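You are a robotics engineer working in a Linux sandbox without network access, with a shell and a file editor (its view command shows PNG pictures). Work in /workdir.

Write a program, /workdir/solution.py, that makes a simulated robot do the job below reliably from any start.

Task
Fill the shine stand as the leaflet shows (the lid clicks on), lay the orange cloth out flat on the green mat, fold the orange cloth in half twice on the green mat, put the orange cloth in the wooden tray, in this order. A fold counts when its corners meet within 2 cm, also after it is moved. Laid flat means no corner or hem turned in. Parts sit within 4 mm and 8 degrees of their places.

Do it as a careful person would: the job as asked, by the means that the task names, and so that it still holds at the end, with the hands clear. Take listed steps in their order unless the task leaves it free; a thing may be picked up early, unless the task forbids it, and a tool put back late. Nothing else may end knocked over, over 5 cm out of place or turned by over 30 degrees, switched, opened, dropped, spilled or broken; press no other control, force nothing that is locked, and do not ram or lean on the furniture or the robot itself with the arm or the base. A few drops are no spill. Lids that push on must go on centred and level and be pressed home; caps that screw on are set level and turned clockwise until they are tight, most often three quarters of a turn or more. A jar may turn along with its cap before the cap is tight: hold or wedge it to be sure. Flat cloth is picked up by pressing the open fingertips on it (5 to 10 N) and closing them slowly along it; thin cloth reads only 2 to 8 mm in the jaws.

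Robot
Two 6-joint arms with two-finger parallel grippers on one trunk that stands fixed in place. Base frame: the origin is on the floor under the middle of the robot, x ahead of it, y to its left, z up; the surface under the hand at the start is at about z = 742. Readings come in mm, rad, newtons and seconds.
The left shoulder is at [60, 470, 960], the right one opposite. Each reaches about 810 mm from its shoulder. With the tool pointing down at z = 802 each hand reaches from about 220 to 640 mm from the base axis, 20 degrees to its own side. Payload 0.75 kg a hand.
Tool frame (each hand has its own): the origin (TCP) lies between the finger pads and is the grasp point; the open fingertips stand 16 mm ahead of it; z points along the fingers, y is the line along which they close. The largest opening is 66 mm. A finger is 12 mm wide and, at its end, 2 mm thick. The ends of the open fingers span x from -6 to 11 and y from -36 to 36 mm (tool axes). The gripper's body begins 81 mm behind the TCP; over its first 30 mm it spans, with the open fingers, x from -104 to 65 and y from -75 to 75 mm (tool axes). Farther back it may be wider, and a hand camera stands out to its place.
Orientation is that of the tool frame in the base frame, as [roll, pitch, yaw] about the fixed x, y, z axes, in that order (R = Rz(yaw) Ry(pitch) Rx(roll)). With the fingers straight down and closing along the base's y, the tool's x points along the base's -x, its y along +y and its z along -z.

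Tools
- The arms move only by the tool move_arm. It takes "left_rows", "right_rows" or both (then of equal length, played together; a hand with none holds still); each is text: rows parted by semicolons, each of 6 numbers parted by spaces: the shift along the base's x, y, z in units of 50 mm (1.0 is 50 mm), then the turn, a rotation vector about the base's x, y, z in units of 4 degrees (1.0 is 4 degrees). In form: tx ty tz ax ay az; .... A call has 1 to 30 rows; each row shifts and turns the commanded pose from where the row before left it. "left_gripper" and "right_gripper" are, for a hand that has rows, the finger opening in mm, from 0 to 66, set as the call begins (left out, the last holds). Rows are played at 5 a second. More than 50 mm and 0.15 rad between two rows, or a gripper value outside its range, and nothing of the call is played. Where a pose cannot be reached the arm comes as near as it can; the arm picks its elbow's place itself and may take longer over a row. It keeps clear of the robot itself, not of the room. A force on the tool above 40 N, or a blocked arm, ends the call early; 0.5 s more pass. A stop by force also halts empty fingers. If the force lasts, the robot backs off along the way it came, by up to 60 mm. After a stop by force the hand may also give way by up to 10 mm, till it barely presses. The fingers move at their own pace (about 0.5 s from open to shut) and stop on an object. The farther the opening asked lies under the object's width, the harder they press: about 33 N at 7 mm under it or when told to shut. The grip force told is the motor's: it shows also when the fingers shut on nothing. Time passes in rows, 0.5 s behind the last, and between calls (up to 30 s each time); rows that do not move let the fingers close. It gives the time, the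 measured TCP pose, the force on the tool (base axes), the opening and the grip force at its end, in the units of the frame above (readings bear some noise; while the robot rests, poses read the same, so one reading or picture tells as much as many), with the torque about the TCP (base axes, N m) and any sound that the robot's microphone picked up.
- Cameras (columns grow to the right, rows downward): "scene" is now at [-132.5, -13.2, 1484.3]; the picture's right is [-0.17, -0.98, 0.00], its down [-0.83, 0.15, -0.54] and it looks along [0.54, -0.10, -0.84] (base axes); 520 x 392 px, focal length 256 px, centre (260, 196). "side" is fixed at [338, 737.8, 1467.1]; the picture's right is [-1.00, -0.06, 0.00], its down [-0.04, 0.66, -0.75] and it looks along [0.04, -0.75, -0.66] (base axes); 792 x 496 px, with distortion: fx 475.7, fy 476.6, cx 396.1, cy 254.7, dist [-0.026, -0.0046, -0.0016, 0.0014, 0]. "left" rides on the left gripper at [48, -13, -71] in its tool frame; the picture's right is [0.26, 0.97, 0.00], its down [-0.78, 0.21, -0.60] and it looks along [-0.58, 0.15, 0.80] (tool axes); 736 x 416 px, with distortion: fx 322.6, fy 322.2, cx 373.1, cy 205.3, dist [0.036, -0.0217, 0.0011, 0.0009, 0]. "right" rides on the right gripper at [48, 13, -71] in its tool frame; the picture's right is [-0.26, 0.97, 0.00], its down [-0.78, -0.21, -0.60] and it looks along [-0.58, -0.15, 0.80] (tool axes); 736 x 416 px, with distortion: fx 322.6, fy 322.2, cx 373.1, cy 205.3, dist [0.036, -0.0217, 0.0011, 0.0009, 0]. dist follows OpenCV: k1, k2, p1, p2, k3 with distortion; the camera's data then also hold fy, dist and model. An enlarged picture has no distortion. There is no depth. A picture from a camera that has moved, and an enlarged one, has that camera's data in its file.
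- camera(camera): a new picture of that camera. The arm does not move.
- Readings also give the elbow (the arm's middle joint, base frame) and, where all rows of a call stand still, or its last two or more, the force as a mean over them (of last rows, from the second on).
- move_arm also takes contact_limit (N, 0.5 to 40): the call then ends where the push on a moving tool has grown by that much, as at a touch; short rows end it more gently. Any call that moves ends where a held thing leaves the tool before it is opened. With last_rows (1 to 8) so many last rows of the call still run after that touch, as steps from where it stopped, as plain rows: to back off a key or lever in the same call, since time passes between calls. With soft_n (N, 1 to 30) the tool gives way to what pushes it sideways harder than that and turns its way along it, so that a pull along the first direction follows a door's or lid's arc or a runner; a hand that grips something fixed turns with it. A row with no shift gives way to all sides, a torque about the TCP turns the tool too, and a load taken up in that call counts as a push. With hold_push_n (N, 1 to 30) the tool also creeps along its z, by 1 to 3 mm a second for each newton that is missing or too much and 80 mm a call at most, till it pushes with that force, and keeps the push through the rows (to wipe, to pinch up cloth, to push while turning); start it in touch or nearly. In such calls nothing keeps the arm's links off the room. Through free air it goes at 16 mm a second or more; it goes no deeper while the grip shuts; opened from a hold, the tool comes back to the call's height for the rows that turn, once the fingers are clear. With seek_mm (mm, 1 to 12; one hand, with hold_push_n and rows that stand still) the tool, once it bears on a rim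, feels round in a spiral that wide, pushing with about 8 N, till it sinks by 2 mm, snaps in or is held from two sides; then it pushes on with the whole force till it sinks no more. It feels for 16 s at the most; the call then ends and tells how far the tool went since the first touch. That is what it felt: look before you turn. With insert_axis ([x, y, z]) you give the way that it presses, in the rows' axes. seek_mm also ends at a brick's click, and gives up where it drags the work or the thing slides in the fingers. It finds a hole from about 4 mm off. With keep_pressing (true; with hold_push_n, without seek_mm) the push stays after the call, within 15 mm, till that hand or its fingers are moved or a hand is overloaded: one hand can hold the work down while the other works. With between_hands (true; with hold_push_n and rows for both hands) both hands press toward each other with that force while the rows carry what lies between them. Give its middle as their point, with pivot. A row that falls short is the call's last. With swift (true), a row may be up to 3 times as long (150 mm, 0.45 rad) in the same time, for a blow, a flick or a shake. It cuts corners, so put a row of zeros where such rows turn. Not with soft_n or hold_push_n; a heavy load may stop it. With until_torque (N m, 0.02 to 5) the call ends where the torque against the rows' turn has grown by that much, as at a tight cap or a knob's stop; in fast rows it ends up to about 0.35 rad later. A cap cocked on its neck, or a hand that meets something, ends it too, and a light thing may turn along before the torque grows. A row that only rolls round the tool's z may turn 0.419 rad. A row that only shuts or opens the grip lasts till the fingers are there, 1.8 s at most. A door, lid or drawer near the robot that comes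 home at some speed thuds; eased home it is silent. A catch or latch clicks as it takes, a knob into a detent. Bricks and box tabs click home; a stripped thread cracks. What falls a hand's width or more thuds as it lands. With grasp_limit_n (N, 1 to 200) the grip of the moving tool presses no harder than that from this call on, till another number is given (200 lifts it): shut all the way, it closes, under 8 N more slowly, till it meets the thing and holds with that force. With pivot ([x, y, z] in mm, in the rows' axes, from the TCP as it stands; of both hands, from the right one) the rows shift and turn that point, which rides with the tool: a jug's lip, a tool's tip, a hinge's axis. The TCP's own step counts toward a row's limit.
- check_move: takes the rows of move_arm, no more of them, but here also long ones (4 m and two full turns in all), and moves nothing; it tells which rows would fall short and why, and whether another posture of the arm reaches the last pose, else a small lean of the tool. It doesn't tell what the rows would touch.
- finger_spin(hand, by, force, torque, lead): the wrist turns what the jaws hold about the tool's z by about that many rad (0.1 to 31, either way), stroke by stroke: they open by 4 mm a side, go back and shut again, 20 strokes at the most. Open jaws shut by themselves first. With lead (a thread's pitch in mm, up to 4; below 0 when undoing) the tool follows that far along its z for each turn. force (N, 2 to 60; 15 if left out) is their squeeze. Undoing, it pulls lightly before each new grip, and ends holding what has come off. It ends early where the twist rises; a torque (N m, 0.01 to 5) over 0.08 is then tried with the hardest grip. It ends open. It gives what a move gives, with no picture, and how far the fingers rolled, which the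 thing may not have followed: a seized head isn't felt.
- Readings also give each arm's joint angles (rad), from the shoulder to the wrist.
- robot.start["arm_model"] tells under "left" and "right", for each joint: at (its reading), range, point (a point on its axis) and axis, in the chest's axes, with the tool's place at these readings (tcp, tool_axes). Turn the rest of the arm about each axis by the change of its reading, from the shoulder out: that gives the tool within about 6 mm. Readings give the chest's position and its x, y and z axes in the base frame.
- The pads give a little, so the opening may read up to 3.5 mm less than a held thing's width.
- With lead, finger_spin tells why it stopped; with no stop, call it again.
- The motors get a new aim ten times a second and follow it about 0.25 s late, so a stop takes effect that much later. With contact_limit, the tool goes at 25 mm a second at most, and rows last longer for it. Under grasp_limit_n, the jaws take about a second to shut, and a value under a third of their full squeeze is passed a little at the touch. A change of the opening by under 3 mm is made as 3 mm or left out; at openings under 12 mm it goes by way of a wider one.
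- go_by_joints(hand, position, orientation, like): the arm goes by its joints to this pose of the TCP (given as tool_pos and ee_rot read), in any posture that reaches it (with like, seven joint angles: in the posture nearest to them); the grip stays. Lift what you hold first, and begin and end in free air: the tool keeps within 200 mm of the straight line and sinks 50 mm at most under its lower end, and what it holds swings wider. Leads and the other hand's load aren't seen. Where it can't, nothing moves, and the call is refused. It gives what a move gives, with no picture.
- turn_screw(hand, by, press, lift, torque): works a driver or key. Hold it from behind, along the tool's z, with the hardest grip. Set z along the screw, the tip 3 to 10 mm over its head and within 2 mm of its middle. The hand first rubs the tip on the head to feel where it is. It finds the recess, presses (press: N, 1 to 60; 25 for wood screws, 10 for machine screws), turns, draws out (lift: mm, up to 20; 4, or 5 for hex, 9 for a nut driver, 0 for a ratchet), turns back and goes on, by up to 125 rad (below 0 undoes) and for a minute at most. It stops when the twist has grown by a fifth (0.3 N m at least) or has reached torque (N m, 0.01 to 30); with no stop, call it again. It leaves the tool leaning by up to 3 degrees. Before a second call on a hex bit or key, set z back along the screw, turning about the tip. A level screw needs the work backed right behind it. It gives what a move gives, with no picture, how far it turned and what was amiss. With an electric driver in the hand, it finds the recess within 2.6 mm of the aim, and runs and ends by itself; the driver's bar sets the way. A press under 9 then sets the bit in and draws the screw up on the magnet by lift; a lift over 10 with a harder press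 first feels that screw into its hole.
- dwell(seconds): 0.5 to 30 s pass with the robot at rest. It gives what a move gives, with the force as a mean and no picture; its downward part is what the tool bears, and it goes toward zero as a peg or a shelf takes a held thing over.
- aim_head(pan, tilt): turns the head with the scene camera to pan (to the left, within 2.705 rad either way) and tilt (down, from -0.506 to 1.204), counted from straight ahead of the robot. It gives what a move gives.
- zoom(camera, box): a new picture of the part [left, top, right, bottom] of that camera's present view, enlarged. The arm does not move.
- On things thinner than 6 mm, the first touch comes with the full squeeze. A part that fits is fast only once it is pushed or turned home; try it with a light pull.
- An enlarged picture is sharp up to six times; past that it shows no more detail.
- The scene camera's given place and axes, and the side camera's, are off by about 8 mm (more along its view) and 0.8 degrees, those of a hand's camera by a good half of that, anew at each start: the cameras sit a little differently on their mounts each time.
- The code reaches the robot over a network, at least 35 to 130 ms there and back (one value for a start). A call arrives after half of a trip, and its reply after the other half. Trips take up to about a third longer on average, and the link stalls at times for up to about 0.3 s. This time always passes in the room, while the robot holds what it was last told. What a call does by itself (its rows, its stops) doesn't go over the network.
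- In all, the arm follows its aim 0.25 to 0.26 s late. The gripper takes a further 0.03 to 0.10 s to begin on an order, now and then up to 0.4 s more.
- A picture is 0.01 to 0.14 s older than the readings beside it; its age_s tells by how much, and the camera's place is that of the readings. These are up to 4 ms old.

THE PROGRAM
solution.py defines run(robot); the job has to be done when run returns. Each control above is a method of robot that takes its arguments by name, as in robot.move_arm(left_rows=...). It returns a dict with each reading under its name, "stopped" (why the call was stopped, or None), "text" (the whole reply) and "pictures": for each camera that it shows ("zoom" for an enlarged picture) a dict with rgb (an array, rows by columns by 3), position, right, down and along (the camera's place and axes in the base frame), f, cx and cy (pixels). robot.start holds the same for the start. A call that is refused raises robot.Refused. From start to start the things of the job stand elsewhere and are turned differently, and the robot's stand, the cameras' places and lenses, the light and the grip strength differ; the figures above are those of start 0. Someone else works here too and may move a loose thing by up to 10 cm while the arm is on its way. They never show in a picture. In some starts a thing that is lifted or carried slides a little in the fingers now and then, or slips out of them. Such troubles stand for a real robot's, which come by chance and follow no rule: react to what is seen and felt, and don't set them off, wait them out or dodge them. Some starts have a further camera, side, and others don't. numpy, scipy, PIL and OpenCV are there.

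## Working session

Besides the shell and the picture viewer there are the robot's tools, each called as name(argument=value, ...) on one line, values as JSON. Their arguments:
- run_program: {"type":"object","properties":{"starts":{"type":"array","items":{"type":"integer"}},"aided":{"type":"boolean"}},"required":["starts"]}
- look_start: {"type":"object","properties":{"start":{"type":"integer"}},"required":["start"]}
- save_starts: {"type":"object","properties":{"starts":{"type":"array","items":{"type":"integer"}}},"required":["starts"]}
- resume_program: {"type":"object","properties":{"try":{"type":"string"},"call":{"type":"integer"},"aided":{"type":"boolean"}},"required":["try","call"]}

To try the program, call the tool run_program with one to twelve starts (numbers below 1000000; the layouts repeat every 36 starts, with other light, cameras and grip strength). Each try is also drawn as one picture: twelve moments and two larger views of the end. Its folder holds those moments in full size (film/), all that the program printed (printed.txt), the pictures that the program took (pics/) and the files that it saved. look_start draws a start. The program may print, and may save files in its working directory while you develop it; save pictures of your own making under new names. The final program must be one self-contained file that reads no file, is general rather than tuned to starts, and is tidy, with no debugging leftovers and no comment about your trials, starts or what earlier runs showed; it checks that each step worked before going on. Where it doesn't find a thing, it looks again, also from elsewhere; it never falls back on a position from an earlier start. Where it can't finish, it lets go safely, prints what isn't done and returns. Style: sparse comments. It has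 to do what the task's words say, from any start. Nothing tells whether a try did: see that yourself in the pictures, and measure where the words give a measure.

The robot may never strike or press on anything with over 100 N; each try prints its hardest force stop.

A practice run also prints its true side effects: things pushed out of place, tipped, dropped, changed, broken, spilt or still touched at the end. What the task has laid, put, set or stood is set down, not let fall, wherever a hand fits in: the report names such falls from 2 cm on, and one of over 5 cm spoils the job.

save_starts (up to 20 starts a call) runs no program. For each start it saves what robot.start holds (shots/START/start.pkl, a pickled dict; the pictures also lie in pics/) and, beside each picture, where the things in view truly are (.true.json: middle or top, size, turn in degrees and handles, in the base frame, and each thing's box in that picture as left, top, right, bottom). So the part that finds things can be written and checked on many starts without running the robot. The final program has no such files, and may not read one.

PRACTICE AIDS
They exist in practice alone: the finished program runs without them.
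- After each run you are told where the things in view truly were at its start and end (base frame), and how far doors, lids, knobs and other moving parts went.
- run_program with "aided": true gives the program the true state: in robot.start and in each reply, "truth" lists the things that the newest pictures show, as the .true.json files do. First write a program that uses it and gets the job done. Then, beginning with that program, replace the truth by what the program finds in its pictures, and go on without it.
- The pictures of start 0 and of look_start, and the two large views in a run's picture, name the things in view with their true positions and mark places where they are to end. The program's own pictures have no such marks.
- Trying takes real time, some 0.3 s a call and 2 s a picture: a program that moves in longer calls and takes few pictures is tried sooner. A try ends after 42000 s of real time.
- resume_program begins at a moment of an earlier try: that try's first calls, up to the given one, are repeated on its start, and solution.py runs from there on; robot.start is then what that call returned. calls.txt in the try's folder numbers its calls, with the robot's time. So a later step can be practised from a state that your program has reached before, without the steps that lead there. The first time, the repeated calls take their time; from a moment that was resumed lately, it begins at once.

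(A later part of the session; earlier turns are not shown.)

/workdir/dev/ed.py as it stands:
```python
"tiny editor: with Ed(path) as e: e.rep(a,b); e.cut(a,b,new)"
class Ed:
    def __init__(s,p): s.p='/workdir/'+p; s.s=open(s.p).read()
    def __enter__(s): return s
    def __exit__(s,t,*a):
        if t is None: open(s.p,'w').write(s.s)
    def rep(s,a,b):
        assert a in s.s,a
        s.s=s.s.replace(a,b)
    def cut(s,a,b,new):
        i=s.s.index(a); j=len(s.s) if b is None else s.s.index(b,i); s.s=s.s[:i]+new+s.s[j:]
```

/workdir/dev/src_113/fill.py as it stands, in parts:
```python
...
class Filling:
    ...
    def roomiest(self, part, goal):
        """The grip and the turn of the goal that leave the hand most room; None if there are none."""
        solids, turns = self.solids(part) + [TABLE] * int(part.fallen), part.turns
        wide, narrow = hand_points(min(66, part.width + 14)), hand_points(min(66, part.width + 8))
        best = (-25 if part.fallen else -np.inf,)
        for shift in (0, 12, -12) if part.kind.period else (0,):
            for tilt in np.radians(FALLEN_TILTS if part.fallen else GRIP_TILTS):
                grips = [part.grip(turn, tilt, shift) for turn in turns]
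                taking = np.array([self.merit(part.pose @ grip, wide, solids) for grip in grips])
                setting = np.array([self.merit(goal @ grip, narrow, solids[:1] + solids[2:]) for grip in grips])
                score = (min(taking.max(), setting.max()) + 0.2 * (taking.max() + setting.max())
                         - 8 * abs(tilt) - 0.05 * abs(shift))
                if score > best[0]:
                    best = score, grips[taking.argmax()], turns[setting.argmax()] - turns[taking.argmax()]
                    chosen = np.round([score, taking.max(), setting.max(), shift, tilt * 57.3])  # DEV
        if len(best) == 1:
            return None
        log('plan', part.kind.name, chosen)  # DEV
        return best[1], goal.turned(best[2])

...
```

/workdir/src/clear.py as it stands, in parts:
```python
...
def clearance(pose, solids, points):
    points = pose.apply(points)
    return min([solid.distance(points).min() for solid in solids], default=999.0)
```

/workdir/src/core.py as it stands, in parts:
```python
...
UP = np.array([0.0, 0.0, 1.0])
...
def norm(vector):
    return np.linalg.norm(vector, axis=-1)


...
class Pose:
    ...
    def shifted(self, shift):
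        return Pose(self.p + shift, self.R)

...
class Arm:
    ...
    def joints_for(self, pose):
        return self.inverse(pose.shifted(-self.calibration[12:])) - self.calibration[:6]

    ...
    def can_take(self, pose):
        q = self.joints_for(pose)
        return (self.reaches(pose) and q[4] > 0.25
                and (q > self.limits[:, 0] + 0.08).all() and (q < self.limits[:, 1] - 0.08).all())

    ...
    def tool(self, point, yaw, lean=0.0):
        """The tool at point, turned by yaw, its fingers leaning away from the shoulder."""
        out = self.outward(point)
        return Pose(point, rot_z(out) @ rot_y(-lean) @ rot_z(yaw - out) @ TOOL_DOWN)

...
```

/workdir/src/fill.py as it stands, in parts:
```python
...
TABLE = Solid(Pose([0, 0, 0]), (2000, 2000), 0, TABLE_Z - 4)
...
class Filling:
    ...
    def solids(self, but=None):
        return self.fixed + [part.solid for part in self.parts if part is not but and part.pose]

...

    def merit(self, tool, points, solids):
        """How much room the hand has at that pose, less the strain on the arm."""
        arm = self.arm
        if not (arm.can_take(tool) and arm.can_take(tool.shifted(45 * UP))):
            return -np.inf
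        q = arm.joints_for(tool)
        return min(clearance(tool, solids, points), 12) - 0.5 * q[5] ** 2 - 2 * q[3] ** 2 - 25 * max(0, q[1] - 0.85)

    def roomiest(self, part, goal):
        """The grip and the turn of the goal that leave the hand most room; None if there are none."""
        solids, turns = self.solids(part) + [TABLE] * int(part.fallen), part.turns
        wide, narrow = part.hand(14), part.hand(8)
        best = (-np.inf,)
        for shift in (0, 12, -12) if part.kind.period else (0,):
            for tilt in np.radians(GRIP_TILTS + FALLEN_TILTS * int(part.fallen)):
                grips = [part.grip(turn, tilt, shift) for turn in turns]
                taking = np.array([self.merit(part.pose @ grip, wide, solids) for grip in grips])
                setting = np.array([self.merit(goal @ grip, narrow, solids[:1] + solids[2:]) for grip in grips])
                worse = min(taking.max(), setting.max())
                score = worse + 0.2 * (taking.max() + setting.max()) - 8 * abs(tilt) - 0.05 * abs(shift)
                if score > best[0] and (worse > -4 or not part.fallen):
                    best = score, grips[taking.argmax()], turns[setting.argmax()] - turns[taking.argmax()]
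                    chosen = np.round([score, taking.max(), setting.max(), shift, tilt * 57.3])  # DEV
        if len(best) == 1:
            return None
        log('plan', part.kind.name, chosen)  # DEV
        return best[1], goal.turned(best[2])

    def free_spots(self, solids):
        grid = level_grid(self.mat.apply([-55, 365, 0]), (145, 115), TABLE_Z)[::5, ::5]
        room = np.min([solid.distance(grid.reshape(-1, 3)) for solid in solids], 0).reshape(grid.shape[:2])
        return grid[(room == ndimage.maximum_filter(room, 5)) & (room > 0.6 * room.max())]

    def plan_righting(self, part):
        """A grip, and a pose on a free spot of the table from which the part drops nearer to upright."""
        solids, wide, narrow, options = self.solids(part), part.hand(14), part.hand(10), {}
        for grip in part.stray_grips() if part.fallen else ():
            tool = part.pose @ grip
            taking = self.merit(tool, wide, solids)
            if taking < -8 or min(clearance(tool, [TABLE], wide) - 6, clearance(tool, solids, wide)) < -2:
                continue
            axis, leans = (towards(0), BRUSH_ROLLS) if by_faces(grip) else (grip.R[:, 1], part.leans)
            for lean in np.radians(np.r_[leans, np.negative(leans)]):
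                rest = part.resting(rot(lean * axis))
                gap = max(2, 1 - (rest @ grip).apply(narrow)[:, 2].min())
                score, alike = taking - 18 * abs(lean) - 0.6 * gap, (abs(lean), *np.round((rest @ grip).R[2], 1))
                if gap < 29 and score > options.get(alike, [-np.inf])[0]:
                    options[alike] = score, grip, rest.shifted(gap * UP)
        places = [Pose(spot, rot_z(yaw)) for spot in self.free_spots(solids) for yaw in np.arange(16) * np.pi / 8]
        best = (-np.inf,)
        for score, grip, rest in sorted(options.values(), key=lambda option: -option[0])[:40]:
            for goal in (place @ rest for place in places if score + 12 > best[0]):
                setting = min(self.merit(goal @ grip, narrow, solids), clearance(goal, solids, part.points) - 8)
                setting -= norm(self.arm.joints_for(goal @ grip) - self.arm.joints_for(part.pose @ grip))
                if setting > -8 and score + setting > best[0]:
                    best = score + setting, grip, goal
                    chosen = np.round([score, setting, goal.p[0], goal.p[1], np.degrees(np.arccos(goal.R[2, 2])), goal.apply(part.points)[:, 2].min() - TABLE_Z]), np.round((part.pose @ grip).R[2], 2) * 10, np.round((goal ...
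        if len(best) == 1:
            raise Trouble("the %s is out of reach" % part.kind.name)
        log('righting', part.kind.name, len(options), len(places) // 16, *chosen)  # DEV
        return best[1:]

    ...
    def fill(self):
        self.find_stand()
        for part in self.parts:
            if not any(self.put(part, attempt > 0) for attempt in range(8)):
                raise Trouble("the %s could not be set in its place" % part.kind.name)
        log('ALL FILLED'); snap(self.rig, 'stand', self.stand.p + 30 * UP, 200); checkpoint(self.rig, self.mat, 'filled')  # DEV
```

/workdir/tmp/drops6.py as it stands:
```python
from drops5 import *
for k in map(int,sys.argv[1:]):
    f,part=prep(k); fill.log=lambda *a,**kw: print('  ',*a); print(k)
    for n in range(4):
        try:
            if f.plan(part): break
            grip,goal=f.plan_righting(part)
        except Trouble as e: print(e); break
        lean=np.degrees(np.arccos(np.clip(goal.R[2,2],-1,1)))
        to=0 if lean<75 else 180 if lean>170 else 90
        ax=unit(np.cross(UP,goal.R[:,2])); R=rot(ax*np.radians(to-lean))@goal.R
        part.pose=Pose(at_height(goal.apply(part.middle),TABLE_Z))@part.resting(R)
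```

View /workdir/tmp/v.png

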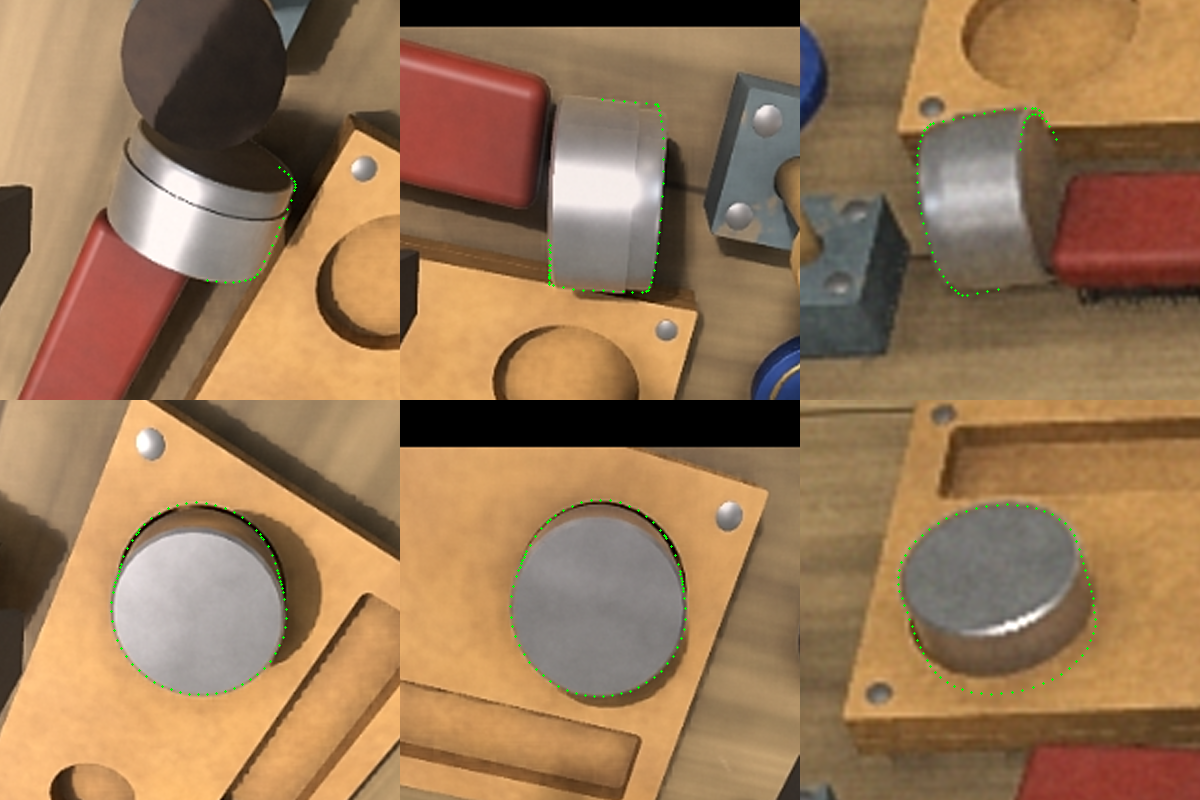

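```bash
cd /workdir && export OMP_NUM_THREADS=1 && PYTHONPATH=dev python3 - <<'EOF'
from ed import Ed
with Ed('src/fill.py') as e:
    e.rep('''    def merit(self, tool, points, solids):
        """How much room the hand has at that pose, less the strain on the arm."""
        arm = self.arm
        if not (arm.can_take(tool) and arm.can_take(tool.shifted(45 * UP))):
            return -np.inf
        q = arm.joints_for(tool)
        return min(clearance(tool, solids, points), 12) - 0.5 * q[5] ** 2 - 2 * q[3] ** 2 - 25 * max(0, q[1] - 0.85)
''','''    def merit(self, tool, points, solids, least=-np.inf):
        """How much room the hand has at that pose, less the strain on the arm."""
        arm = self.arm
        if not (arm.can_take(tool) and arm.can_take(tool.shifted(45 * UP))):
            return -np.inf
        q, room = arm.joints_for(tool), min(clearance(tool, solids, points), 12)
        return room - 0.5 * q[5] ** 2 - 2 * q[3] ** 2 - 25 * max(0, q[1] - 0.85) if room > least else -np.inf
''')
    e.rep("""        best = (-np.inf,)
        for shift in""","""        best, least = (-np.inf,), -2 if part.fallen else -np.inf
        for shift in""")
    e.rep("self.merit(part.pose @ grip, wide, solids) for grip in grips]","self.merit(part.pose @ grip, wide, solids, least) for grip in grips]")
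    e.rep("self.merit(goal @ grip, narrow, solids[:1] + solids[2:]) for grip in grips]","self.merit(goal @ grip, narrow, solids[:1] + solids[2:], least) for grip in grips]")
    e.rep("""                worse = min(taking.max(), setting.max())
                score = worse + 0.2 * (taking.max() + setting.max()) - 8 * abs(tilt) - 0.05 * abs(shift)
                if score > best[0] and (worse > -4 or not part.fallen):
""","""                score = (min(taking.max(), setting.max()) + 0.2 * (taking.max() + setting.max())
                         - 8 * abs(tilt) - 0.05 * abs(shift))
                if score > best[0]:
""")
    e.rep("""            tool = part.pose @ grip
            taking = self.merit(tool, wide, solids)
            if taking < -8 or min(clearance(tool, [TABLE], wide) - 6, clearance(tool, solids, wide)) < -2:
""","""            taking = self.merit(part.pose @ grip, wide, solids, -2)
            if taking == -np.inf or clearance(part.pose @ grip, [TABLE], wide) < 4:
""")
    e.rep("""                setting = min(self.merit(goal @ grip, narrow, solids), clearance(goal, solids, part.points) - 8)
                setting -= norm(self.arm.joints_for(goal @ grip) - self.arm.joints_for(part.pose @ grip))
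                if setting > -8 and score + setting > best[0]:
""","""                room = clearance(goal, solids, part.points)
                setting = self.merit(goal @ grip, narrow, solids, 0) + min(room, 60) / 4
                setting -= norm(self.arm.joints_for(goal @ grip) - self.arm.joints_for(part.pose @ grip))
                if room > 4 and score + setting > best[0]:
""")
    e.rep("if score + 12 > best[0]):","if score + 27 > best[0]):")
    e.rep("""        return grid[(room == ndimage.maximum_filter(room, 5)) & (room > 0.6 * room.max())]""",
          """        return grid[(room == ndimage.maximum_filter(room, 5)) & (room > 35)]""")
EOF
cd tmp && time python3 drops6.py 0 1 4 7 16 17 20 22 25 9 13 3 26 31 34| grep -v lean | cut -c1-100
```

```text
0
   righting brush 6 6 [-46.  26. 318. 183. 180.   2.] [ 1.9  0.5 -9.8] [ 2.1 -0.  -9.8]
   righting brush 29 6 [-12.  18. 327. 163.  65.   2.] [ 6.7 -0.  -7.4] [-9.6  0.  -2.9]
   plan brush [10. 11.  7. 12.  0.]
1
   righting wax tin 22 15 [-31.  11. 255. 141.  90.   2.] [ 6.5 -0.1 -7.6] [-7.4  0.  -6.7]
   righting wax tin 31 15 [ -8.  16. 250. 157.  42.   7.] [ 1.  -2.6 -9.6] [ 8.1 -0.  -5.9]
   plan wax tin [15. 11. 12.  0. -8.]
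4
   righting brush 3 16 [-46.  27. 315. 147. 180.   2.] [ 0.9 -0.6 -9.9] [ 1.  -0.  -9.9]
   righting brush 27 16 [-12.  17. 325. 156.  65.   2.] [ 5.9 -0.  -8.1] [-9.8 -0.  -1.9]
   plan brush [12. 11.  8. 12.  0.]
7
   righting wax tin 1 13 [-62.  17. 263. 243. 180.   2.] [-3.2 -0.1 -9.5] [-3.1 -0.  -9.5]
   righting wax tin 24 13 [-21.   8. 256. 189.  90.   2.] [ 5.9  0.  -8.1] [-8.1 -0.  -5.9]
   plan wax tin [-6.  0.  7.  0. 56.]
16
   righting tin lid 17 15 [-46.  24. 290. 151. 180.   2.] [ 2.1  0.  -9.8] [ 2.1 -0.  -9.8]
   righting tin lid 20 15 [-17.   8. 377. 147.  71.   7.] [ 6.7  0.  -7.4] [-9.2 -0.  -3.9]
   plan tin lid [ 8. 12.  5.  0.  0.]
17
   righting brush 9 12 [-46.  26. 320. 151. 180.   2.] [ 2.7  0.4 -9.6] [ 3.1 -0.  -9.5]
   righting brush 29 12 [-11.  16. 329. 161.  65.   2.] [ 5.9 -0.  -8.1] [-9.8 -0.  -1.9]
   plan brush [12. 11.  9. 12.  0.]
20
   righting tin lid 1 4 [-60.  25. 299.  54. 180.   2.] [-2.2  0.1 -9.7] [-2.1  0.  -9.8]
   righting tin lid 20 4 [-46.  27. 299.  54. 180.   2.] [ 1.   0.  -9.9] [ 1.   0.  -9.9]
   righting tin lid 20 4 [-46.  27. 299.  54. 180.   2.] [ 1.  -0.  -9.9] [ 1.   0.  -9.9]
   righting tin lid 20 4 [-46.  27. 299.  54. 180.   2.] [ 1.  -0.  -9.9] [ 1.   0.  -9.9]
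22
the wax tin is out of reach
25
   righting dauber 10 21 [-16.  26. 332. 153.  85.   2.] [ 6.  0. -8.] [ 5.7  0.  -8.2]
   plan dauber [-15.   3.  -4.   0. -80.]
9
the tin lid is out of reach
13
   plan wax tin [-21. -10.  -2.   0.  64.]
3
   plan wax tin [-7. -1.  6.  0. 56.]
26
   plan bottle [-7.  0.  5.  0. 64.]
31
   plan bottle [-8. -2.  8.  0. 48.]
34
   plan dauber [-13.  -1.  -2.   0.  80.]
real	0m50.785s
user	0m50.437s
sys	0m0.312s
```

```bash
cd /workdir && sed -n 1,330p src/cloth.py
```

```text
from devlib import *
from calib import *
from clothvis import *
from things import *
from pair import *

# ---------------------------------------------------------------- handling the cloth

BITE, INSET = 36.0, 16.0  # how much cloth a pinch takes up, and how far from a corner it is made
HALF_FOLDED = np.array([148, 88, 0])  # half the sides of the cloth when it is folded once
HOLDING, TWO_LAYERS = 0.8, 2.05  # least jaw readings with cloth between the fingers
SCOOP = 42.0  # the least slope at which the hand clears the mat
SKEW = 20.0  # degrees by which the left hand points past a fold, to keep its body off the stand
END_INSET = 32.0  # how far from the cloth's end the left hand takes the first fold
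P = {}  # DEV


class Mishap(Trouble):
    """Something that a new attempt may put right."""


class Miss(Mishap):
    """A mishap that leaves the cloth's folds as they were."""


def hem_frame(a, b):
    """The frame between two points, with a on its +y side."""
    return Pose(at_height((a + b) / 2, MAT_Z), rot_z(heading(a - b) - np.pi / 2))


def touching(arm, tip, yaw):
    axes = arm.easy_tool(tip + FINGERTIP[2] * UP, yaw).R
    return Pose(tip - axes @ FINGERTIP + 6 * abs(axes[2, 0]) * UP, axes)


def scooping(frame, spot, roll=0.0, opening=0.0, slope=SCOOP, yaw=0.0):
    """The hand pointing along the frame's y and down, with its lower fingertip at spot."""
    roll, slope, yaw = np.radians([roll, slope, yaw])
    axes = frame.R @ rot_z(yaw) @ rot([-np.pi / 2 - slope, 0, 0]) @ rot_z(np.pi + roll)
    return Pose(frame.apply(spot) - axes @ (FINGERTIP - [0, np.sign(axes[2, 1]) * opening / 2, 0]), axes)


class Hem:
    """An edge of the cloth between the two hands; the x of its frames points into the cloth."""

    def __init__(self, rig, span):
        self.rig, self.span = rig, span
        self.loose = 0.0  # how much more than usual of the cloth hangs past the fingers

    def at(self, frame, x, z, roll=0.0, wider=0.0):
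        half = (self.span + wider) / 2
        return hands_at(self.rig.arms, frame, [[x, half, z], [x, -half, z]], np.radians(roll))

    def go(self, *stations, **options):
        go(self.rig, *stations, **options)

    def carry(self, frame, *places, **options):
        carry(self.rig, *(self.at(frame, *place) for place in places), **options)

    def release(self, frame):
        self.carry(frame, (28, 16.5, 35), step=8)
        self.go(self.at(frame, 28, 16.5, 35), grip=44)
        self.go({arm: arm.aim.shifted(-35 * arm.aim.R[:, 2]) for arm in self.rig.arms}, step=12)
        self.leave(frame, 40)

    def leave(self, frame, x):
        self.go(self.at(frame, x, 70), self.at(frame, x, 150, wider=40), step=25)
        self.rig.park()


def go(rig, *stations, **options):
    for arm, pose in (place for station in stations for place in station.items()):
        if clearance(pose, rig.obstacles, hand_points(40)) < -3:
            raise Mishap("something is in the way of the %s hand" % arm.side)
        if not arm.reaches(pose, 1):
            raise Mishap("the %s hand does not reach that far" % arm.side)
    if not rig.move({arm: [station[arm] for station in stations] for arm in stations[0]}, **options):
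        raise Mishap("a move was cut short")


def carry(rig, *stations, **options):
    go(rig, *stations, **options)
    if min(arm.opening for arm in stations[0]) < HOLDING:
        raise Mishap("the cloth slipped out of the fingers")


def raised(station, height):
    return {arm: arm.eased(pose.shifted(height * UP), 9) for arm, pose in station.items()}


def drag(rig, stations, force):
    """Draws the pressing fingertips along and takes them clear; how far the cloth got is for the eyes to tell."""
    with suppress(Mishap):
        go(rig, *stations, push=-force * UP, rest=1)
    end = {arm: arm.aim for arm in stations[0]}
    go(rig, raised(end, 20), raised(end, 120), step=20)
    rig.park()


def let_go(rig):
    """Lowers any cloth that is held, opens the hands and takes them clear."""
    holding = [arm for arm in rig.arms if HOLDING < arm.opening < 13]
    if holding:
        room = min(arm.aim.apply(hand_points(40))[:, 2].min() for arm in holding) - MAT_Z
        rig.move({arm: [arm.eased(arm.aim.shifted(min(26 - room, 0) * UP))] for arm in holding}, step=15)
        rig.move({arm: [arm.aim] for arm in holding}, grip=40)
    for arm in rig.arms:
        if arm.aim.p[2] < MAT_Z + 160:
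            back = arm.aim.shifted(-40 * arm.aim.R[:, 2])
            rig.move({arm: [arm.eased(back), arm.eased(back.shifted(100 * UP))]}, step=15)
    rig.park()


class Folding:
    def __init__(self, rig, mat):
        self.rig, self.mat = rig, mat
        self.left, self.right = rig.arms
        # Where the cloth lies for its second fold: within reach of both hands.
        self.crosswise = Pose([max(524, mat.p[0] - 60), mat.p[1] + 10 + 0.15 * (mat.p[0] - 495), MAT_Z])
        self.tray = None
        self.round, self.leeway = 0, 0.0  # the leeway is for small flaws that outlast turning the cloth over
        self.overhang = 0.0  # of the first fold's upper right corner, which hides the lower one

    def see(self, point=None, radius=330, height=2):
        return see_cloth(self.rig, self.mat, point, radius, height)

    def press(self, shape, station, force):
        """Sets the fingertips on the cloth, unless it has been moved."""
        rig = self.rig
        go(rig, raised(station, 16))
        rig.settle(raised(station, 14), 1.5, 3)
        if shape and not shape.still_in(rig.head_view(shape.centre, 260), self.mat):
            raise Miss("the cloth was moved")
        go(rig, station, step=5, free=False)
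        go(rig, station, rows=2, push=-force * UP)

    def pinch(self, shape, station):
        self.press(shape, station, 7)
        go(self.rig, station, rows=2, push=-7 * UP, grip=0, grasp_limit_n=200)
        st(self.rig, 'shut', *station)  # DEV
        try:
            carry(self.rig, raised(station, 33), step=15)
        except Mishap:
            raise Miss("the pinch missed")
        finally: st(self.rig, 'lift', *station)  # DEV

    def scoop(self, arm, fold, slope, depth, back=0):
        """Slips a finger under the pinned cloth's fold and grips its faces; the fold's y points into the cloth."""
        rig = self.rig

        def at(x, y, z):
            return {arm: scooping(fold, [x, y, z], 180 * (arm is self.left), 26, slope, SKEW * (arm is self.left))}

        go(rig, at(0, -10, 12), grip=26)
        rig.settle(at(0, -10, 9), 1.5, 2)
        go(rig, at(0, -7, 1.5), rows=2, free=False)
        self.dev(arm.side[0] + '0', fold, arm)  # DEV
        # Moving to and fro, the finger slides under the fold instead of pushing it along.
        strokes = [*zip((12, -12) * 4 + (0,), np.linspace(-4, depth, 9)), (0, depth), (0, depth - back)]
        go(rig, *(at(x, y, 1.5 + max(y, 0) / 20) for x, y in strokes), step=12, rest=1, free=False)
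        self.dev(arm.side[0] + '1', fold, arm); snap(rig, 'h' + arm.side[0], fold.p, 90)  # DEV
        go(rig, {arm: arm.aim}, rows=2, grip=0, grasp_limit_n=200, free=False)
        self.dev(arm.side[0] + '2', fold, arm); snap(rig, 'g' + arm.side[0], fold.p, 90); st(rig, 'shut', arm)  # DEV
        if arm.opening < HOLDING:
            raise Miss("the fold was not caught")

    def attempt(self, step, shape):
        for _ in range(3):
            try:
                return step(shape)
            except Miss as miss:
                print("Trying again:", miss)
                log('SAY', step.__name__, miss)  # DEV
                let_go(self.rig)
                shape = self.see()
        return step(shape)

    def take_corners(self, shape):
        """Pinches the two corners of the nearest short hem."""
        corners = [corner for corner in shape.corners if corner.angle < 2.2 and corner.bluntness < 8]
        pairs = [(a, b) for a in corners for b in corners if 230 < (b.index - a.index) % len(shape.edge) < 335
                 and norm(a.p - b.p) > 170 and unit(a.p - b.p)[1] > 0.35]
        if not pairs:
            raise Miss("no two corners of the cloth are in sight")
        pair = min(pairs, key=lambda pair: pair[0].p[0] + pair[1].p[0] - pair[0].p[1] + pair[1].p[1])
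        grips = {}
        for arm, corner, side in zip(self.rig.arms, pair, (1, -1)):
            frame = Pose(corner.p, rot_z(corner.inward + side * np.pi / 4))
            twist = wrap(frame.yaw) + side * np.pi / 2 - arm.outward(corner.p)
            grips[arm] = max((hand_at(arm, frame @ Pose([BITE / 2 - 2, -side * INSET, 0], rot_z(turn)), 1.5 * UP, side)
                              for turn in np.clip(twist + np.arange(5) * 0.15, -2.9, 2.9) - twist),
                             key=lambda grip: min(clearance(grip, self.rig.obstacles, hand_points(40)), 12))
        go(self.rig, raised(grips, 110), grip=BITE + 4)
        self.pinch(shape, grips)
        return hem_frame(pair[0].p, pair[1].p), Hem(self.rig, CLOTH_WIDTH - 2 * INSET - 4)

    def over_hem(self, shape, x, opening):
        """Brings the hands over the near corners, x from the hem; returns the hem's frame and the hem."""
        left, right = (corner.p for corner in shape.extremes()[:2])
        frame, hem = hem_frame(left, right), Hem(self.rig, norm(left - right) - 2 * INSET)
        hem.go(hem.at(frame, x, 150, wider=60), hem.at(frame, x, 70, wider=10), grip=opening)
        return frame, hem

    def take_hem(self, shape):
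        """Pinches two corners; of a cloth that has been folded the upper ones, with all fingers on that layer."""
        if not (self.round and shape.is_doubled()):
            return self.take_corners(shape)
        if np.diff(shape.box()[1]) < 0:
            shape = self.turn_back(shape)
        frame, hem = self.over_hem(shape, 29, BITE + 4)
        frame, hem.span = frame @ Pose([0, -4, 0]), hem.span - 8
        self.pinch(shape, hem.at(frame, 29, 3))
        if max(arm.opening for arm in self.rig.arms) > 3.1:
            raise Miss("both layers came up")
        hem.loose = 12.0
        return frame, hem

    def spread(self, shape):
        """Lifts the cloth by two corners and lays it down from the far end."""
        mat = self.mat
        _, hem = self.take_hem(shape)
        # The farther the mat is from the left shoulder, the more the cloth is turned and shifted toward that.
        shoulder = self.left.shoulder + self.left.calibration[12:]
        remote, utmost = np.clip((norm((mat.p - shoulder)[:2]) - [720, 800]) / [70, 15], 0, 1)
        frame = mat @ Pose([max(-217 + 17 * remote - 4 * utmost, 250 - mat.p[0]), -8, 0], rot_z(0.13 * remote))
        start = frame @ Pose([0, 12 - 8 * remote + 12 * utmost, 0])
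        aside = start.local(shoulder) - [0, hem.span / 2, 0]
        far = min(425 - 10 * remote, mat.p[0] + 205 - frame.p[0], aside[0] + np.sqrt(790 ** 2 - aside[1] ** 2))
        outermost = Pose([far, hem.span / 2, 0])
        start = start @ outermost.turned(0.07 * utmost) @ outermost.inverse()
        log('far', far)  # DEV
        hem.carry(start, (170, 200), (230, 350), (far, 346), step=30, rest=7)
        hem.go(hem.at(start, far, 329), hem.at(start, min(far - 60, 340), 282), hem.at(frame, 100, 70), step=25)
        hem.carry(frame, (62 + hem.loose, 40, 35), step=18)
        hem.release(frame @ Pose([10 + hem.loose, 0, 0]))
        return self.see()

    def smooth(self, shape):
        """Stretches the creases out of the near corners by opening the fingers on them."""
        frame, hem = self.over_hem(shape, 21, 31)
        self.press(shape, hem.at(frame, 21, 1.5), 6)
        hem.go(hem.at(frame, 18, 1.5), rows=2, push=-6 * UP, grip=42)
        hem.leave(frame, 18)
        return self.see()

    def flatten(self, shape):
        for _ in range(2):
            if shape.area > 0.92 * CLOTH_WIDTH * CLOTH_LENGTH:
                shape = self.smooth(shape)
                if shape.is_flat(self.leeway):
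                    return shape
        raise Mishap("the cloth does not lie flat")

    def lay_free_hem(self, frame, hem):
        """Lifts the cloth and lays its hanging half down in front; returns where that hem lies."""
        hem.span -= 5
        hem.carry(frame, (110, 170), (130, 300), (120, 352), step=30)
        place = Pose([max(360, self.mat.p[0] - 140), min(-60, self.mat.p[1] + 40), MAT_Z], self.mat.R)
        hang, half = CLOTH_LENGTH - BITE, CLOTH_LENGTH / 2
        hem.carry(place, (-85, hang + 40), step=30, rest=5)
        # The hanging hem is brushed along the mat, so that it cannot tuck under.
        hem.carry(place, (-85, hang + 24), (33, hang - 25), (half + 8, hang - half + 12), step=25, rest=2)
        return place

    def turn_over(self, shape):
        """Opens the cloth out so that its other hem comes to lie in front."""
        frame, hem = self.take_hem(shape)
        place = self.lay_free_hem(Pose(frame.p, self.mat.R), hem)
        hem.carry(place, (130, 90), (92, 22), step=18)
        hem.go(hem.at(place, 92, 22), grip=44)
        hem.leave(place, 92)
        return self.see()

    def fold_once(self, shape):
        """Lifts the near hem, lays the far one down in front, and brings the near one back onto it."""
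        if not shape.is_flat(self.leeway):
            shape = self.flatten(shape)
        frame, hem = self.over_hem(shape, BITE / 2 - 2, BITE + 4)
        self.pinch(shape, hem.at(frame, BITE / 2 - 2, 1.5))
        if min(arm.opening for arm in self.rig.arms) < TWO_LAYERS - 0.1:
            raise Miss("only the very hem was caught")
        place = self.lay_free_hem(frame, hem)
        laid = self.see(place.p, 200)
        ends = [laid.corner_toward(place, (-1, side)).p for side in (1, -1)]
        note(self, 'lay1', laid, place, ends)  # DEV
        slant = shape.slant()
        frame = hem_frame(*ends) @ (Pose([-2.3, -9.7, 0], rot_z(0.034)) if slant > 0 else Pose([-4, 1, 0]))
        hem.carry(frame, (120, 108), (79, 76, 17), (50, 44, 35), step=18)
        hem.release(frame)
        shape = self.see(place.apply([60, 0, 0]), 210, 4)
        gaps = np.subtract([corner.p for corner in shape.extremes()[:2]], ends) @ frame.R
        log('gaps', slant, I(gaps[:, :2]))  # DEV
        self.overhang = np.clip(2.5 - gaps[1, 0], -2.5, 14)
        if max(norm(gaps).max() - 24, -16 - gaps[int(slant > 0), 0]) > self.leeway or not shape.is_folded_once():
            note(self, 'bad1', shape, self.mat)  # DEV
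            raise Mishap("the corners of the first fold do not meet")
        return shape

    def swing(self, shape, start, goal):
        """Slides the folded cloth from pose to pose under two fingertips; its hems are on their -y side."""
        rig = self.rig
        # Far from its shoulder, the left wrist would straighten out.
        nearer = np.interp(norm((self.crosswise.p - self.left.shoulder)[:2]), [775, 805], [7, 29])

        def on(part):
            frame = start.moved(part * start.twist_to(goal))
            reach, (x, y, _) = np.abs(frame.R) @ HALF_FOLDED, frame.p
            if part:
                frame = Pose([max(x, 295 + reach[0]), min(y, self.mat.p[1] + 222 - reach[1]), MAT_Z], frame.R)
            return {arm: touching(arm, frame.apply(spot), frame.yaw + np.pi / 4)
                    for arm, spot in zip(rig.arms, ((-122, nearer, 3), (97, 2, 3)))}

        go(rig, raised(on(0), 120), grip=0)
        self.press(shape, on(0), 6)
        drag(rig, [on(part) for part in np.linspace(0, 1, 25)[1:]], 6)
        turned = self.see(goal.p, 230, 3)
        box, sides = turned.box()
        if sides.argmax() != np.abs(goal.R[:, 0]).argmax() or abs(box.yaw) > 0.25:
            raise Mishap("the cloth did not turn")
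        return turned

    def turn(self, shape):
        """Turns the folded cloth till its hems lie to the right."""
        left, right = (corner.p for corner in shape.extremes()[:2])
        return self.swing(shape, Pose(left, rot_z(heading(right - left))) @ Pose(HALF_FOLDED), self.crosswise)

    def turn_back(self, shape):
        goal = Pose([self.mat.p[0] - 70, min(-60, self.mat.p[1] + 50), MAT_Z], rot_z(-np.pi / 2))
        return self.swing(shape, shape.box()[0], goal)
```

```bash
cd /workdir && sed -n 330,570p src/cloth.py
```

```text
    def dev(self, name, frame, arm=None):  # DEV
        arm = arm or self.right; view = hand_view(self.rig, arm); cv2.imwrite('v_%s.png' % name, view.rgb[..., ::-1]); keep(name, view, frame, true_corners(self), arm.pose)  # DEV
        log('TR', name, I(frame.local(true_corners(self))), 'tip', I(frame.local(arm.pose.apply(FINGERTIP))), 'lag', I(arm.aim.twist_to(arm.pose)[:3]), 'F', I(arm.force), [round(a.opening, 1) for a in self.rig.arms])  # DEV

    def pinching(self, frame, spot, tilt, roll=0.0):
        skew, roll, tilt = np.radians([SKEW, roll, tilt])
        return hand_at(self.left, frame @ Pose(spot, rot_z(skew)), np.zeros(3), 0, roll, tilt)

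    def take_end(self, shape):
        """Lifts the near end by its fold, slips a finger under it and follows the edge to the corners."""
        rig, left, right = self.rig, self.left, self.right
        spine, near, far, _ = (corner.p for corner in shape.extremes())
        laid = Pose(near, rot_z(heading(far - near)))
        x = laid.local(spine)[0] + END_INSET
        fold = Pose(shape.edge_at(laid, x), laid.R @ rot_z(np.pi))
        span = laid.local(fold.p)[1] - 19
        pin = {right: scooping(laid, [x, span - 40, 3], slope=44)}
        if not rig.jump_near(right, scooping(laid, [x, 60, 90], slope=38), True):
            raise Miss("the wrist did not turn")
        go(rig, {left: self.pinching(laid, [x, span, 120], 25), **raised(pin, 50)}, grip={left: 26, right: 0})
        self.press(shape, pin, 8)
        self.scoop(left, fold, np.interp(norm((fold.p - left.shoulder)[:2]), [660, 700], [56, 50]), 21, 9)
        span += 7
        carry(rig, {left: self.pinching(laid, [x, span - 16, 24], 40)}, step=8)
        self.dev('t0', laid)  # DEV
        go(rig, raised(pin, 15), {right: scooping(laid, [x, 55, 33], slope=44)}, step=12)
        top = laid.apply([x, span - 12, 52])
        carry(rig, {left: self.pinching(laid, laid.local(top), 42, 6)}, step=5)
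        corner = Pose(self.see(near + [0, 50, 0], 130).corner_toward(laid, (-1, -1)).p, laid.R)
        x, y, _ = corner.local(top)
        snap(rig, 'up', near + [0, 50, 0], 130); log('TR up', I(corner.local(true_corners(self))), 'span', round(y), I(laid.local(corner.p)))  # DEV
        return (corner, y + 24, *self.trace(corner, x, y + 24))

    def trace(self, corner, held_x, span):
        """Follows the lifted edge to its corners and grips them; returns how far they stand out of the grip."""
        rig, left, right = self.rig, self.left, self.right
        x, y = 0.7 * (held_x - END_INSET), span - 44

        def tracing(x, y, z, yaw=-66, slope=38, roll=50):
            return scooping(corner, [x, y, z], roll, 66, slope, yaw)

        go(rig, {right: tracing(-14, 10, 40, -45, 34, 5)}, {right: tracing(x - 20, y - 16, 22)}, grip=66, step=15)
        rig.settle({right: tracing(x - 16, y, 8)}, 2, 2)
        go(rig, {right: tracing(x + 32, y - 6, 8)}, step=8)
        self.dev('t1', corner); snap(rig, 'in', corner.p + [0, 70, 0], 130)  # DEV
        last = (28, 29, 6)
        go(rig, {left: self.pinching(corner, [held_x, span - 14, 44], 30, -5),
                 right: tracing(38, 34, 7, -55, 36, 0)}, step=5)
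        self.dev('t2', corner)  # DEV
        go(rig, {left: self.pinching(corner, [held_x, span - 10, 34], 24, -12),
                 right: tracing(*last, 0, 40, 0)}, rows=12)
        self.dev('t3', corner)  # DEV
        go(rig, {right: scooping(corner, last, 0, 34, 40)}, rows=2, grip=0, grasp_limit_n=200)
        if right.opening < HOLDING:
            raise Miss("the corners were not caught")
        held = self.see(corner.p, 110, 21)
        ray = held.view.pose.p - at_height(held.corner_toward(corner, (-1, -1)).p, MAT_Z + 21)
        eye, ray = right.pose.local(held.view.pose.p), ray @ right.pose.R
        aside, _, deep = (eye - ray * eye[1] / ray[1] - FINGERTIP) * [1, 1, -1]
        true = (right.pose.local(true_corners(self))[[0, 3]] - FINGERTIP) * [1, 1, -1]  # DEV
        log('TR held', I([aside, deep]), I(true), round(right.opening, 1)); note(self, 'held', held, corner)  # DEV
        if right.opening < TWO_LAYERS or aside + deep > 75 or deep < 4:
            raise Mishap("the corners did not come up together")
        return min(aside, 5 + 0.72 * aside), min(deep, 38)

    def fold_again(self, shape):
        """Turns the near half over onto the far one, like a page."""
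        rig, left, right = self.rig, self.left, self.right
        if norm(shape.centre - self.crosswise.p) > 30:
            shape = self.swing(shape, shape.box()[0], self.crosswise)
        corner, span, aside, deep = self.take_end(shape)

        def both(frame, x, z, roll, spine=None):
            edge = rot_y(np.radians(roll))[:, 0]
            ahead = np.clip(frame.local(spine.p)[0] - 26, -30, 35) if spine else 0
            spot = 9 * edge + [x + ahead, span - deep - 10 * edge[0] ** 2, z]
            # The left wrist cannot roll as far as the right one.
            slope = np.interp(roll, [0, 30, 55, 90, 126, 144, 162, 172], [62, 41, 28, 20, 37, 53, 65, 70])
            angles = 180 - min(roll, 45 + roll / 2), 0, slope, 180 + SKEW * (roll == 0)
            return {left: left.unwound(left.eased(scooping(frame, spot, *angles), 13)),
                    right: scooping(frame, [x, 0, z], roll, 0, SCOOP - 31 * edge[2] ** 2)}

        # The right wrist can roll right over only once it is bent forward again.
        lifted = both(corner @ Pose([0, 24, 0]), 20, 50, 0)
        lifted[right] = lifted[right].shifted(10 * corner.R[:, 1])
        carry(rig, {**lifted, right: right.straightened(lifted[right], -0.2)}, rows=12, free=False)
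        if not rig.jump(right, right.straightened(lifted[right], 0.2)):
            raise Mishap("the wrist did not turn")
        snap(rig, 'sw1', corner.p + [0, 70, 0], 130); st(rig, 'sw1'); log('TR sw1', I(corner.local(true_corners(self))))  # DEV
        carry(rig, lifted, rows=12, free=False)
        start = Pose([max(self.mat.p[0] - 260, 264), corner.p[1] + 20, MAT_Z], corner.R)
        carry(rig, both(start, 55, 80, 30), both(start, 0, 105, 55), step=12, rest=1)
        laid = self.see(start.apply([170, 60, 0]), 170, 3)
        goal, spine = (Pose(far_corner(laid.edge, corner, side), corner.R) for side in (-1, 1))
        note(self, 'apex', laid, goal); g0, s0 = goal, spine  # DEV
        offset, radius = Pose([-15 - 0.4 * aside, 18.5 + 0.3 * deep + 0.6 * self.overhang, 0]), 150 - aside
        arc = [(-radius * (1 + 0.96 * np.cos(angle)), 0.88 * radius * np.sin(angle) + 8, np.degrees(angle))
               for angle in np.linspace(0.4, 0.9, 6) * np.pi]
        carry(rig, *(both(goal @ offset, *point, spine) for point in arc), step=15, rest=2)
        # The lower half is drawn along a little.
        goal = corner_under_hand(rig, right, self.mat, goal @ Pose([-19, -6, 0]))
        spine = corner_under_hand(rig, left, self.mat, spine @ Pose([4, -4, 0]))
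        log('TR drift', I(g0.local(goal.p)[:2]), I(g0.local([s0.p, spine.p])[:, :2])); snap(rig, 'lowh', goal.apply([-60, 70, 0]), 150); log('TR low', I(goal.local(true_corners(self)))); self.place = goal  # DEV
        place = goal @ offset
        carry(rig, both(place, -3, 20, 172, spine), step=8)
        go(rig, {left: left.aim}, grip=22)
        way_out = -24 * left.aim.R[:, 2], [-20, 14, 110]
        go(rig, *({left: left.unwound(left.aim.shifted(shift))} for shift in way_out), step=12)
        rig.park(left)
        rig.settle({right: scooping(place, [0, 0, 14], 175)}, 1.0, 3)
        self.dev('set', goal)  # DEV
        go(rig, {right: scooping(place, [0, 0, 14], 175, 14)}, grip=14)
        go(rig, {right: scooping(place, [0, -deep - 16, 16], 175, 14)}, step=6)
        self.dev('out', goal)  # DEV
        go(rig, {right: right.aim.shifted(110 * UP)})
        rig.park()
        shape = self.see(goal.apply([-75, 85, 0]), 170, 6)
        log('is_folded2', I(shape.box()[1]), round(shape.area / shape.box()[1].prod(), 2), int(shape.creases(25)), int(shape.creases(35)), I(goal.local(shape.extremes()[2].p)))  # DEV
        if not shape.is_folded_twice():
            note(self, 'bad2', shape, self.mat)  # DEV
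            raise Trouble("the corners of the second fold do not meet")
        return shape

    def pat(self, shape):
        """Presses the four corners down onto each other."""
        frame = Pose(shape.extremes()[2].p, shape.box()[0].R @ rot_z(0.75 * np.pi))
        station = {self.right: hand_at(self.right, frame, [30, 0, 5], -1)}
        go(self.rig, raised(station, 110), raised(station, 26), grip=34)
        self.press(shape, station, 8)
        go(self.rig, raised(station, 20), raised(station, 110), step=15)
        self.rig.park()
        return self.see(shape.centre, 170, 6)

    def fold(self):
        """Lays the cloth flat and folds it twice, starting afresh where a step goes wrong."""
        steps = [self.spread, self.flatten, self.fold_once, self.turn, self.fold_again, self.pat]
        step = None
        for round_ in range(5):
            if round_ < P.get('round', 0): continue  # DEV
            self.round, self.leeway = round_, 6.0 * (round_ >= 2)
            try:
                shape = self.see()
                if step in steps[-2:] and shape.is_folded_twice():
                    return
                # Turned over twice, the cloth has had each hem hanging free, and lies on the same face again.
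                for step in [self.turn_over] * 2 * (round_ in (2, 4)) + steps:
                    if P.get('fail') == step.__name__: P['fail'] = None; raise Mishap('forced')  # DEV
                    shape = self.attempt(step, shape)
                    report(self, step.__name__, shape)  # DEV
                return
            except Mishap as mishap:
                print("Laying the cloth out again:", mishap)
                log('SAY', step.__name__, mishap)  # DEV
                let_go(self.rig)
        raise Trouble("the cloth could not be folded neatly")

    def find_tray(self):
        """Where the tray stands now; its frame is turned least from the base's axes."""
        middle = self.mat.apply([0, -350, 0])
        for view, radius in zip(outlooks(self.rig, middle, 260), (260, 420, 420)):
            fits = [TRAY.refine([view], self.tray)] if self.tray else []
            pose, support = max(fits + [TRAY.search(view, middle, (radius, radius))], key=lambda fit: fit[1])
            log('tray', round(support, 2), pose and self.mat.local(pose.p))  # DEV
            if support > TRAY.enough:
                self.tray = pose
                return Pose(at_height(pose.p, MAT_Z), rot_z(wrap(pose.yaw, np.pi / 2)))
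        raise Mishap("the wooden tray was not found")

    def slide(self, shape, start, goal):
        """Slides the folded cloth from pose to pose under the open fingers."""
        rig, right = self.rig, self.right

        def on(part):
            return {right: hand_at(right, start.moved(part * start.twist_to(goal)), [-10, 0, 5], -1)}

        go(rig, raised(on(0), 120), grip=60)
        self.press(shape, on(0), 7)
        drag(rig, [on(part) for part in np.linspace(0, 1, 21)[1:]], 7)

    def face_tray(self, shape):
        """Turns the folded cloth till its last fold faces the tray."""
        tray = self.find_tray()
        x = np.clip(tray.p[0], 410, max(460, self.mat.p[0] - 90))
        goal = Pose([x, min(-45, self.mat.p[1] + 120), MAT_Z], self.mat.R @ rot_z(np.pi / 2))
        box, sides = shape.box()
        self.slide(shape, box.turned(np.pi / 2 * (sides[0] > sides[1])), goal)
        turned = self.see(goal.p, 170, 6)
        box, sides = turned.box()
        if sides[0] < sides[1] or not -0.55 < box.yaw < 0.35:
            raise Miss("the cloth did not turn")
        return turned

    def stow(self, shape):
        """Pins the folded cloth, slips a finger under its last fold, and draws it into the tray by that."""
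        rig, left, right = self.rig, self.left, self.right
        tray, box = self.find_tray(), shape.box()[0]
        spine = Pose(shape.edge_at(box.turned(np.pi), 0), box.R)

        def at(frame, y, z, slope, opening=0.0):
            return {right: scooping(frame, [0, y, z], 0, opening, slope)}

        pin = {left: touching(left, spine.apply([0, 64, 6]), left.outward(spine.p) + 1.2)}
        go(rig, {**raised(pin, 110), **at(spine, -30, 110, 50, 26)}, grip={left: 0, right: 26})
        self.press(shape, pin, 8)
        self.scoop(right, spine, 38, 19)
        go(rig, raised(pin, 20), raised(pin, 120), step=20)
        rig.park(left)
        carry(rig, at(spine, 10, 30, 45), at(tray, 160, 50, 55), step=12)
        tray = self.find_tray()
        carry(rig, at(tray, 80, 50, 60), at(tray, 0, 36, 68), step=12)
        snap(rig, 'h2', tray.apply([0, 80, 0]), 150); log('TR tow', spread(true_corners(self), 2), I(tray.local(true_corners(self))))  # DEV
        carry(rig, at(tray, -42, 20, 74), at(tray, -50, 9, 75), step=8)
        go(rig, at(tray, -62, 9, 75, 22), grip=22)
        go(rig, at(tray, -74, 32, 82, 22), at(tray, -60, 130, 90), step=15)
        rig.park()
        return tray

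    def put_away(self):
        for _ in range(3):
            try:
                shape = self.attempt(self.face_tray, self.see(None, 280, 6))
                report(self, 'face', shape)  # DEV
                tray = self.attempt(self.stow, shape)
            except Mishap as mishap:
                print("Trying again:", mishap)
                log('SAY stow', mishap)  # DEV
                let_go(self.rig)
                continue
            for _ in range(3):
                stowed = see_cloth_in_tray(self.rig, tray, shape)
                if stowed is None or box_distance(tray.local(stowed.centre), TRAY.half, 0) > -45:
                    break
                report(self, 'stow', stowed); log('in tray', round(box_distance(tray.local(stowed.edge), TRAY.half, 0).max()), I(stowed.box()[1]))  # DEV
                if box_distance(tray.local(stowed.edge), TRAY.half, 0).max() < -2:
                    return
                self.slide(None, *(Pose(p + 6 * UP, tray.R @ rot_z(np.pi / 2)) for p in (stowed.centre, tray.p)))
        raise Trouble("the cloth does not lie in the tray")
```

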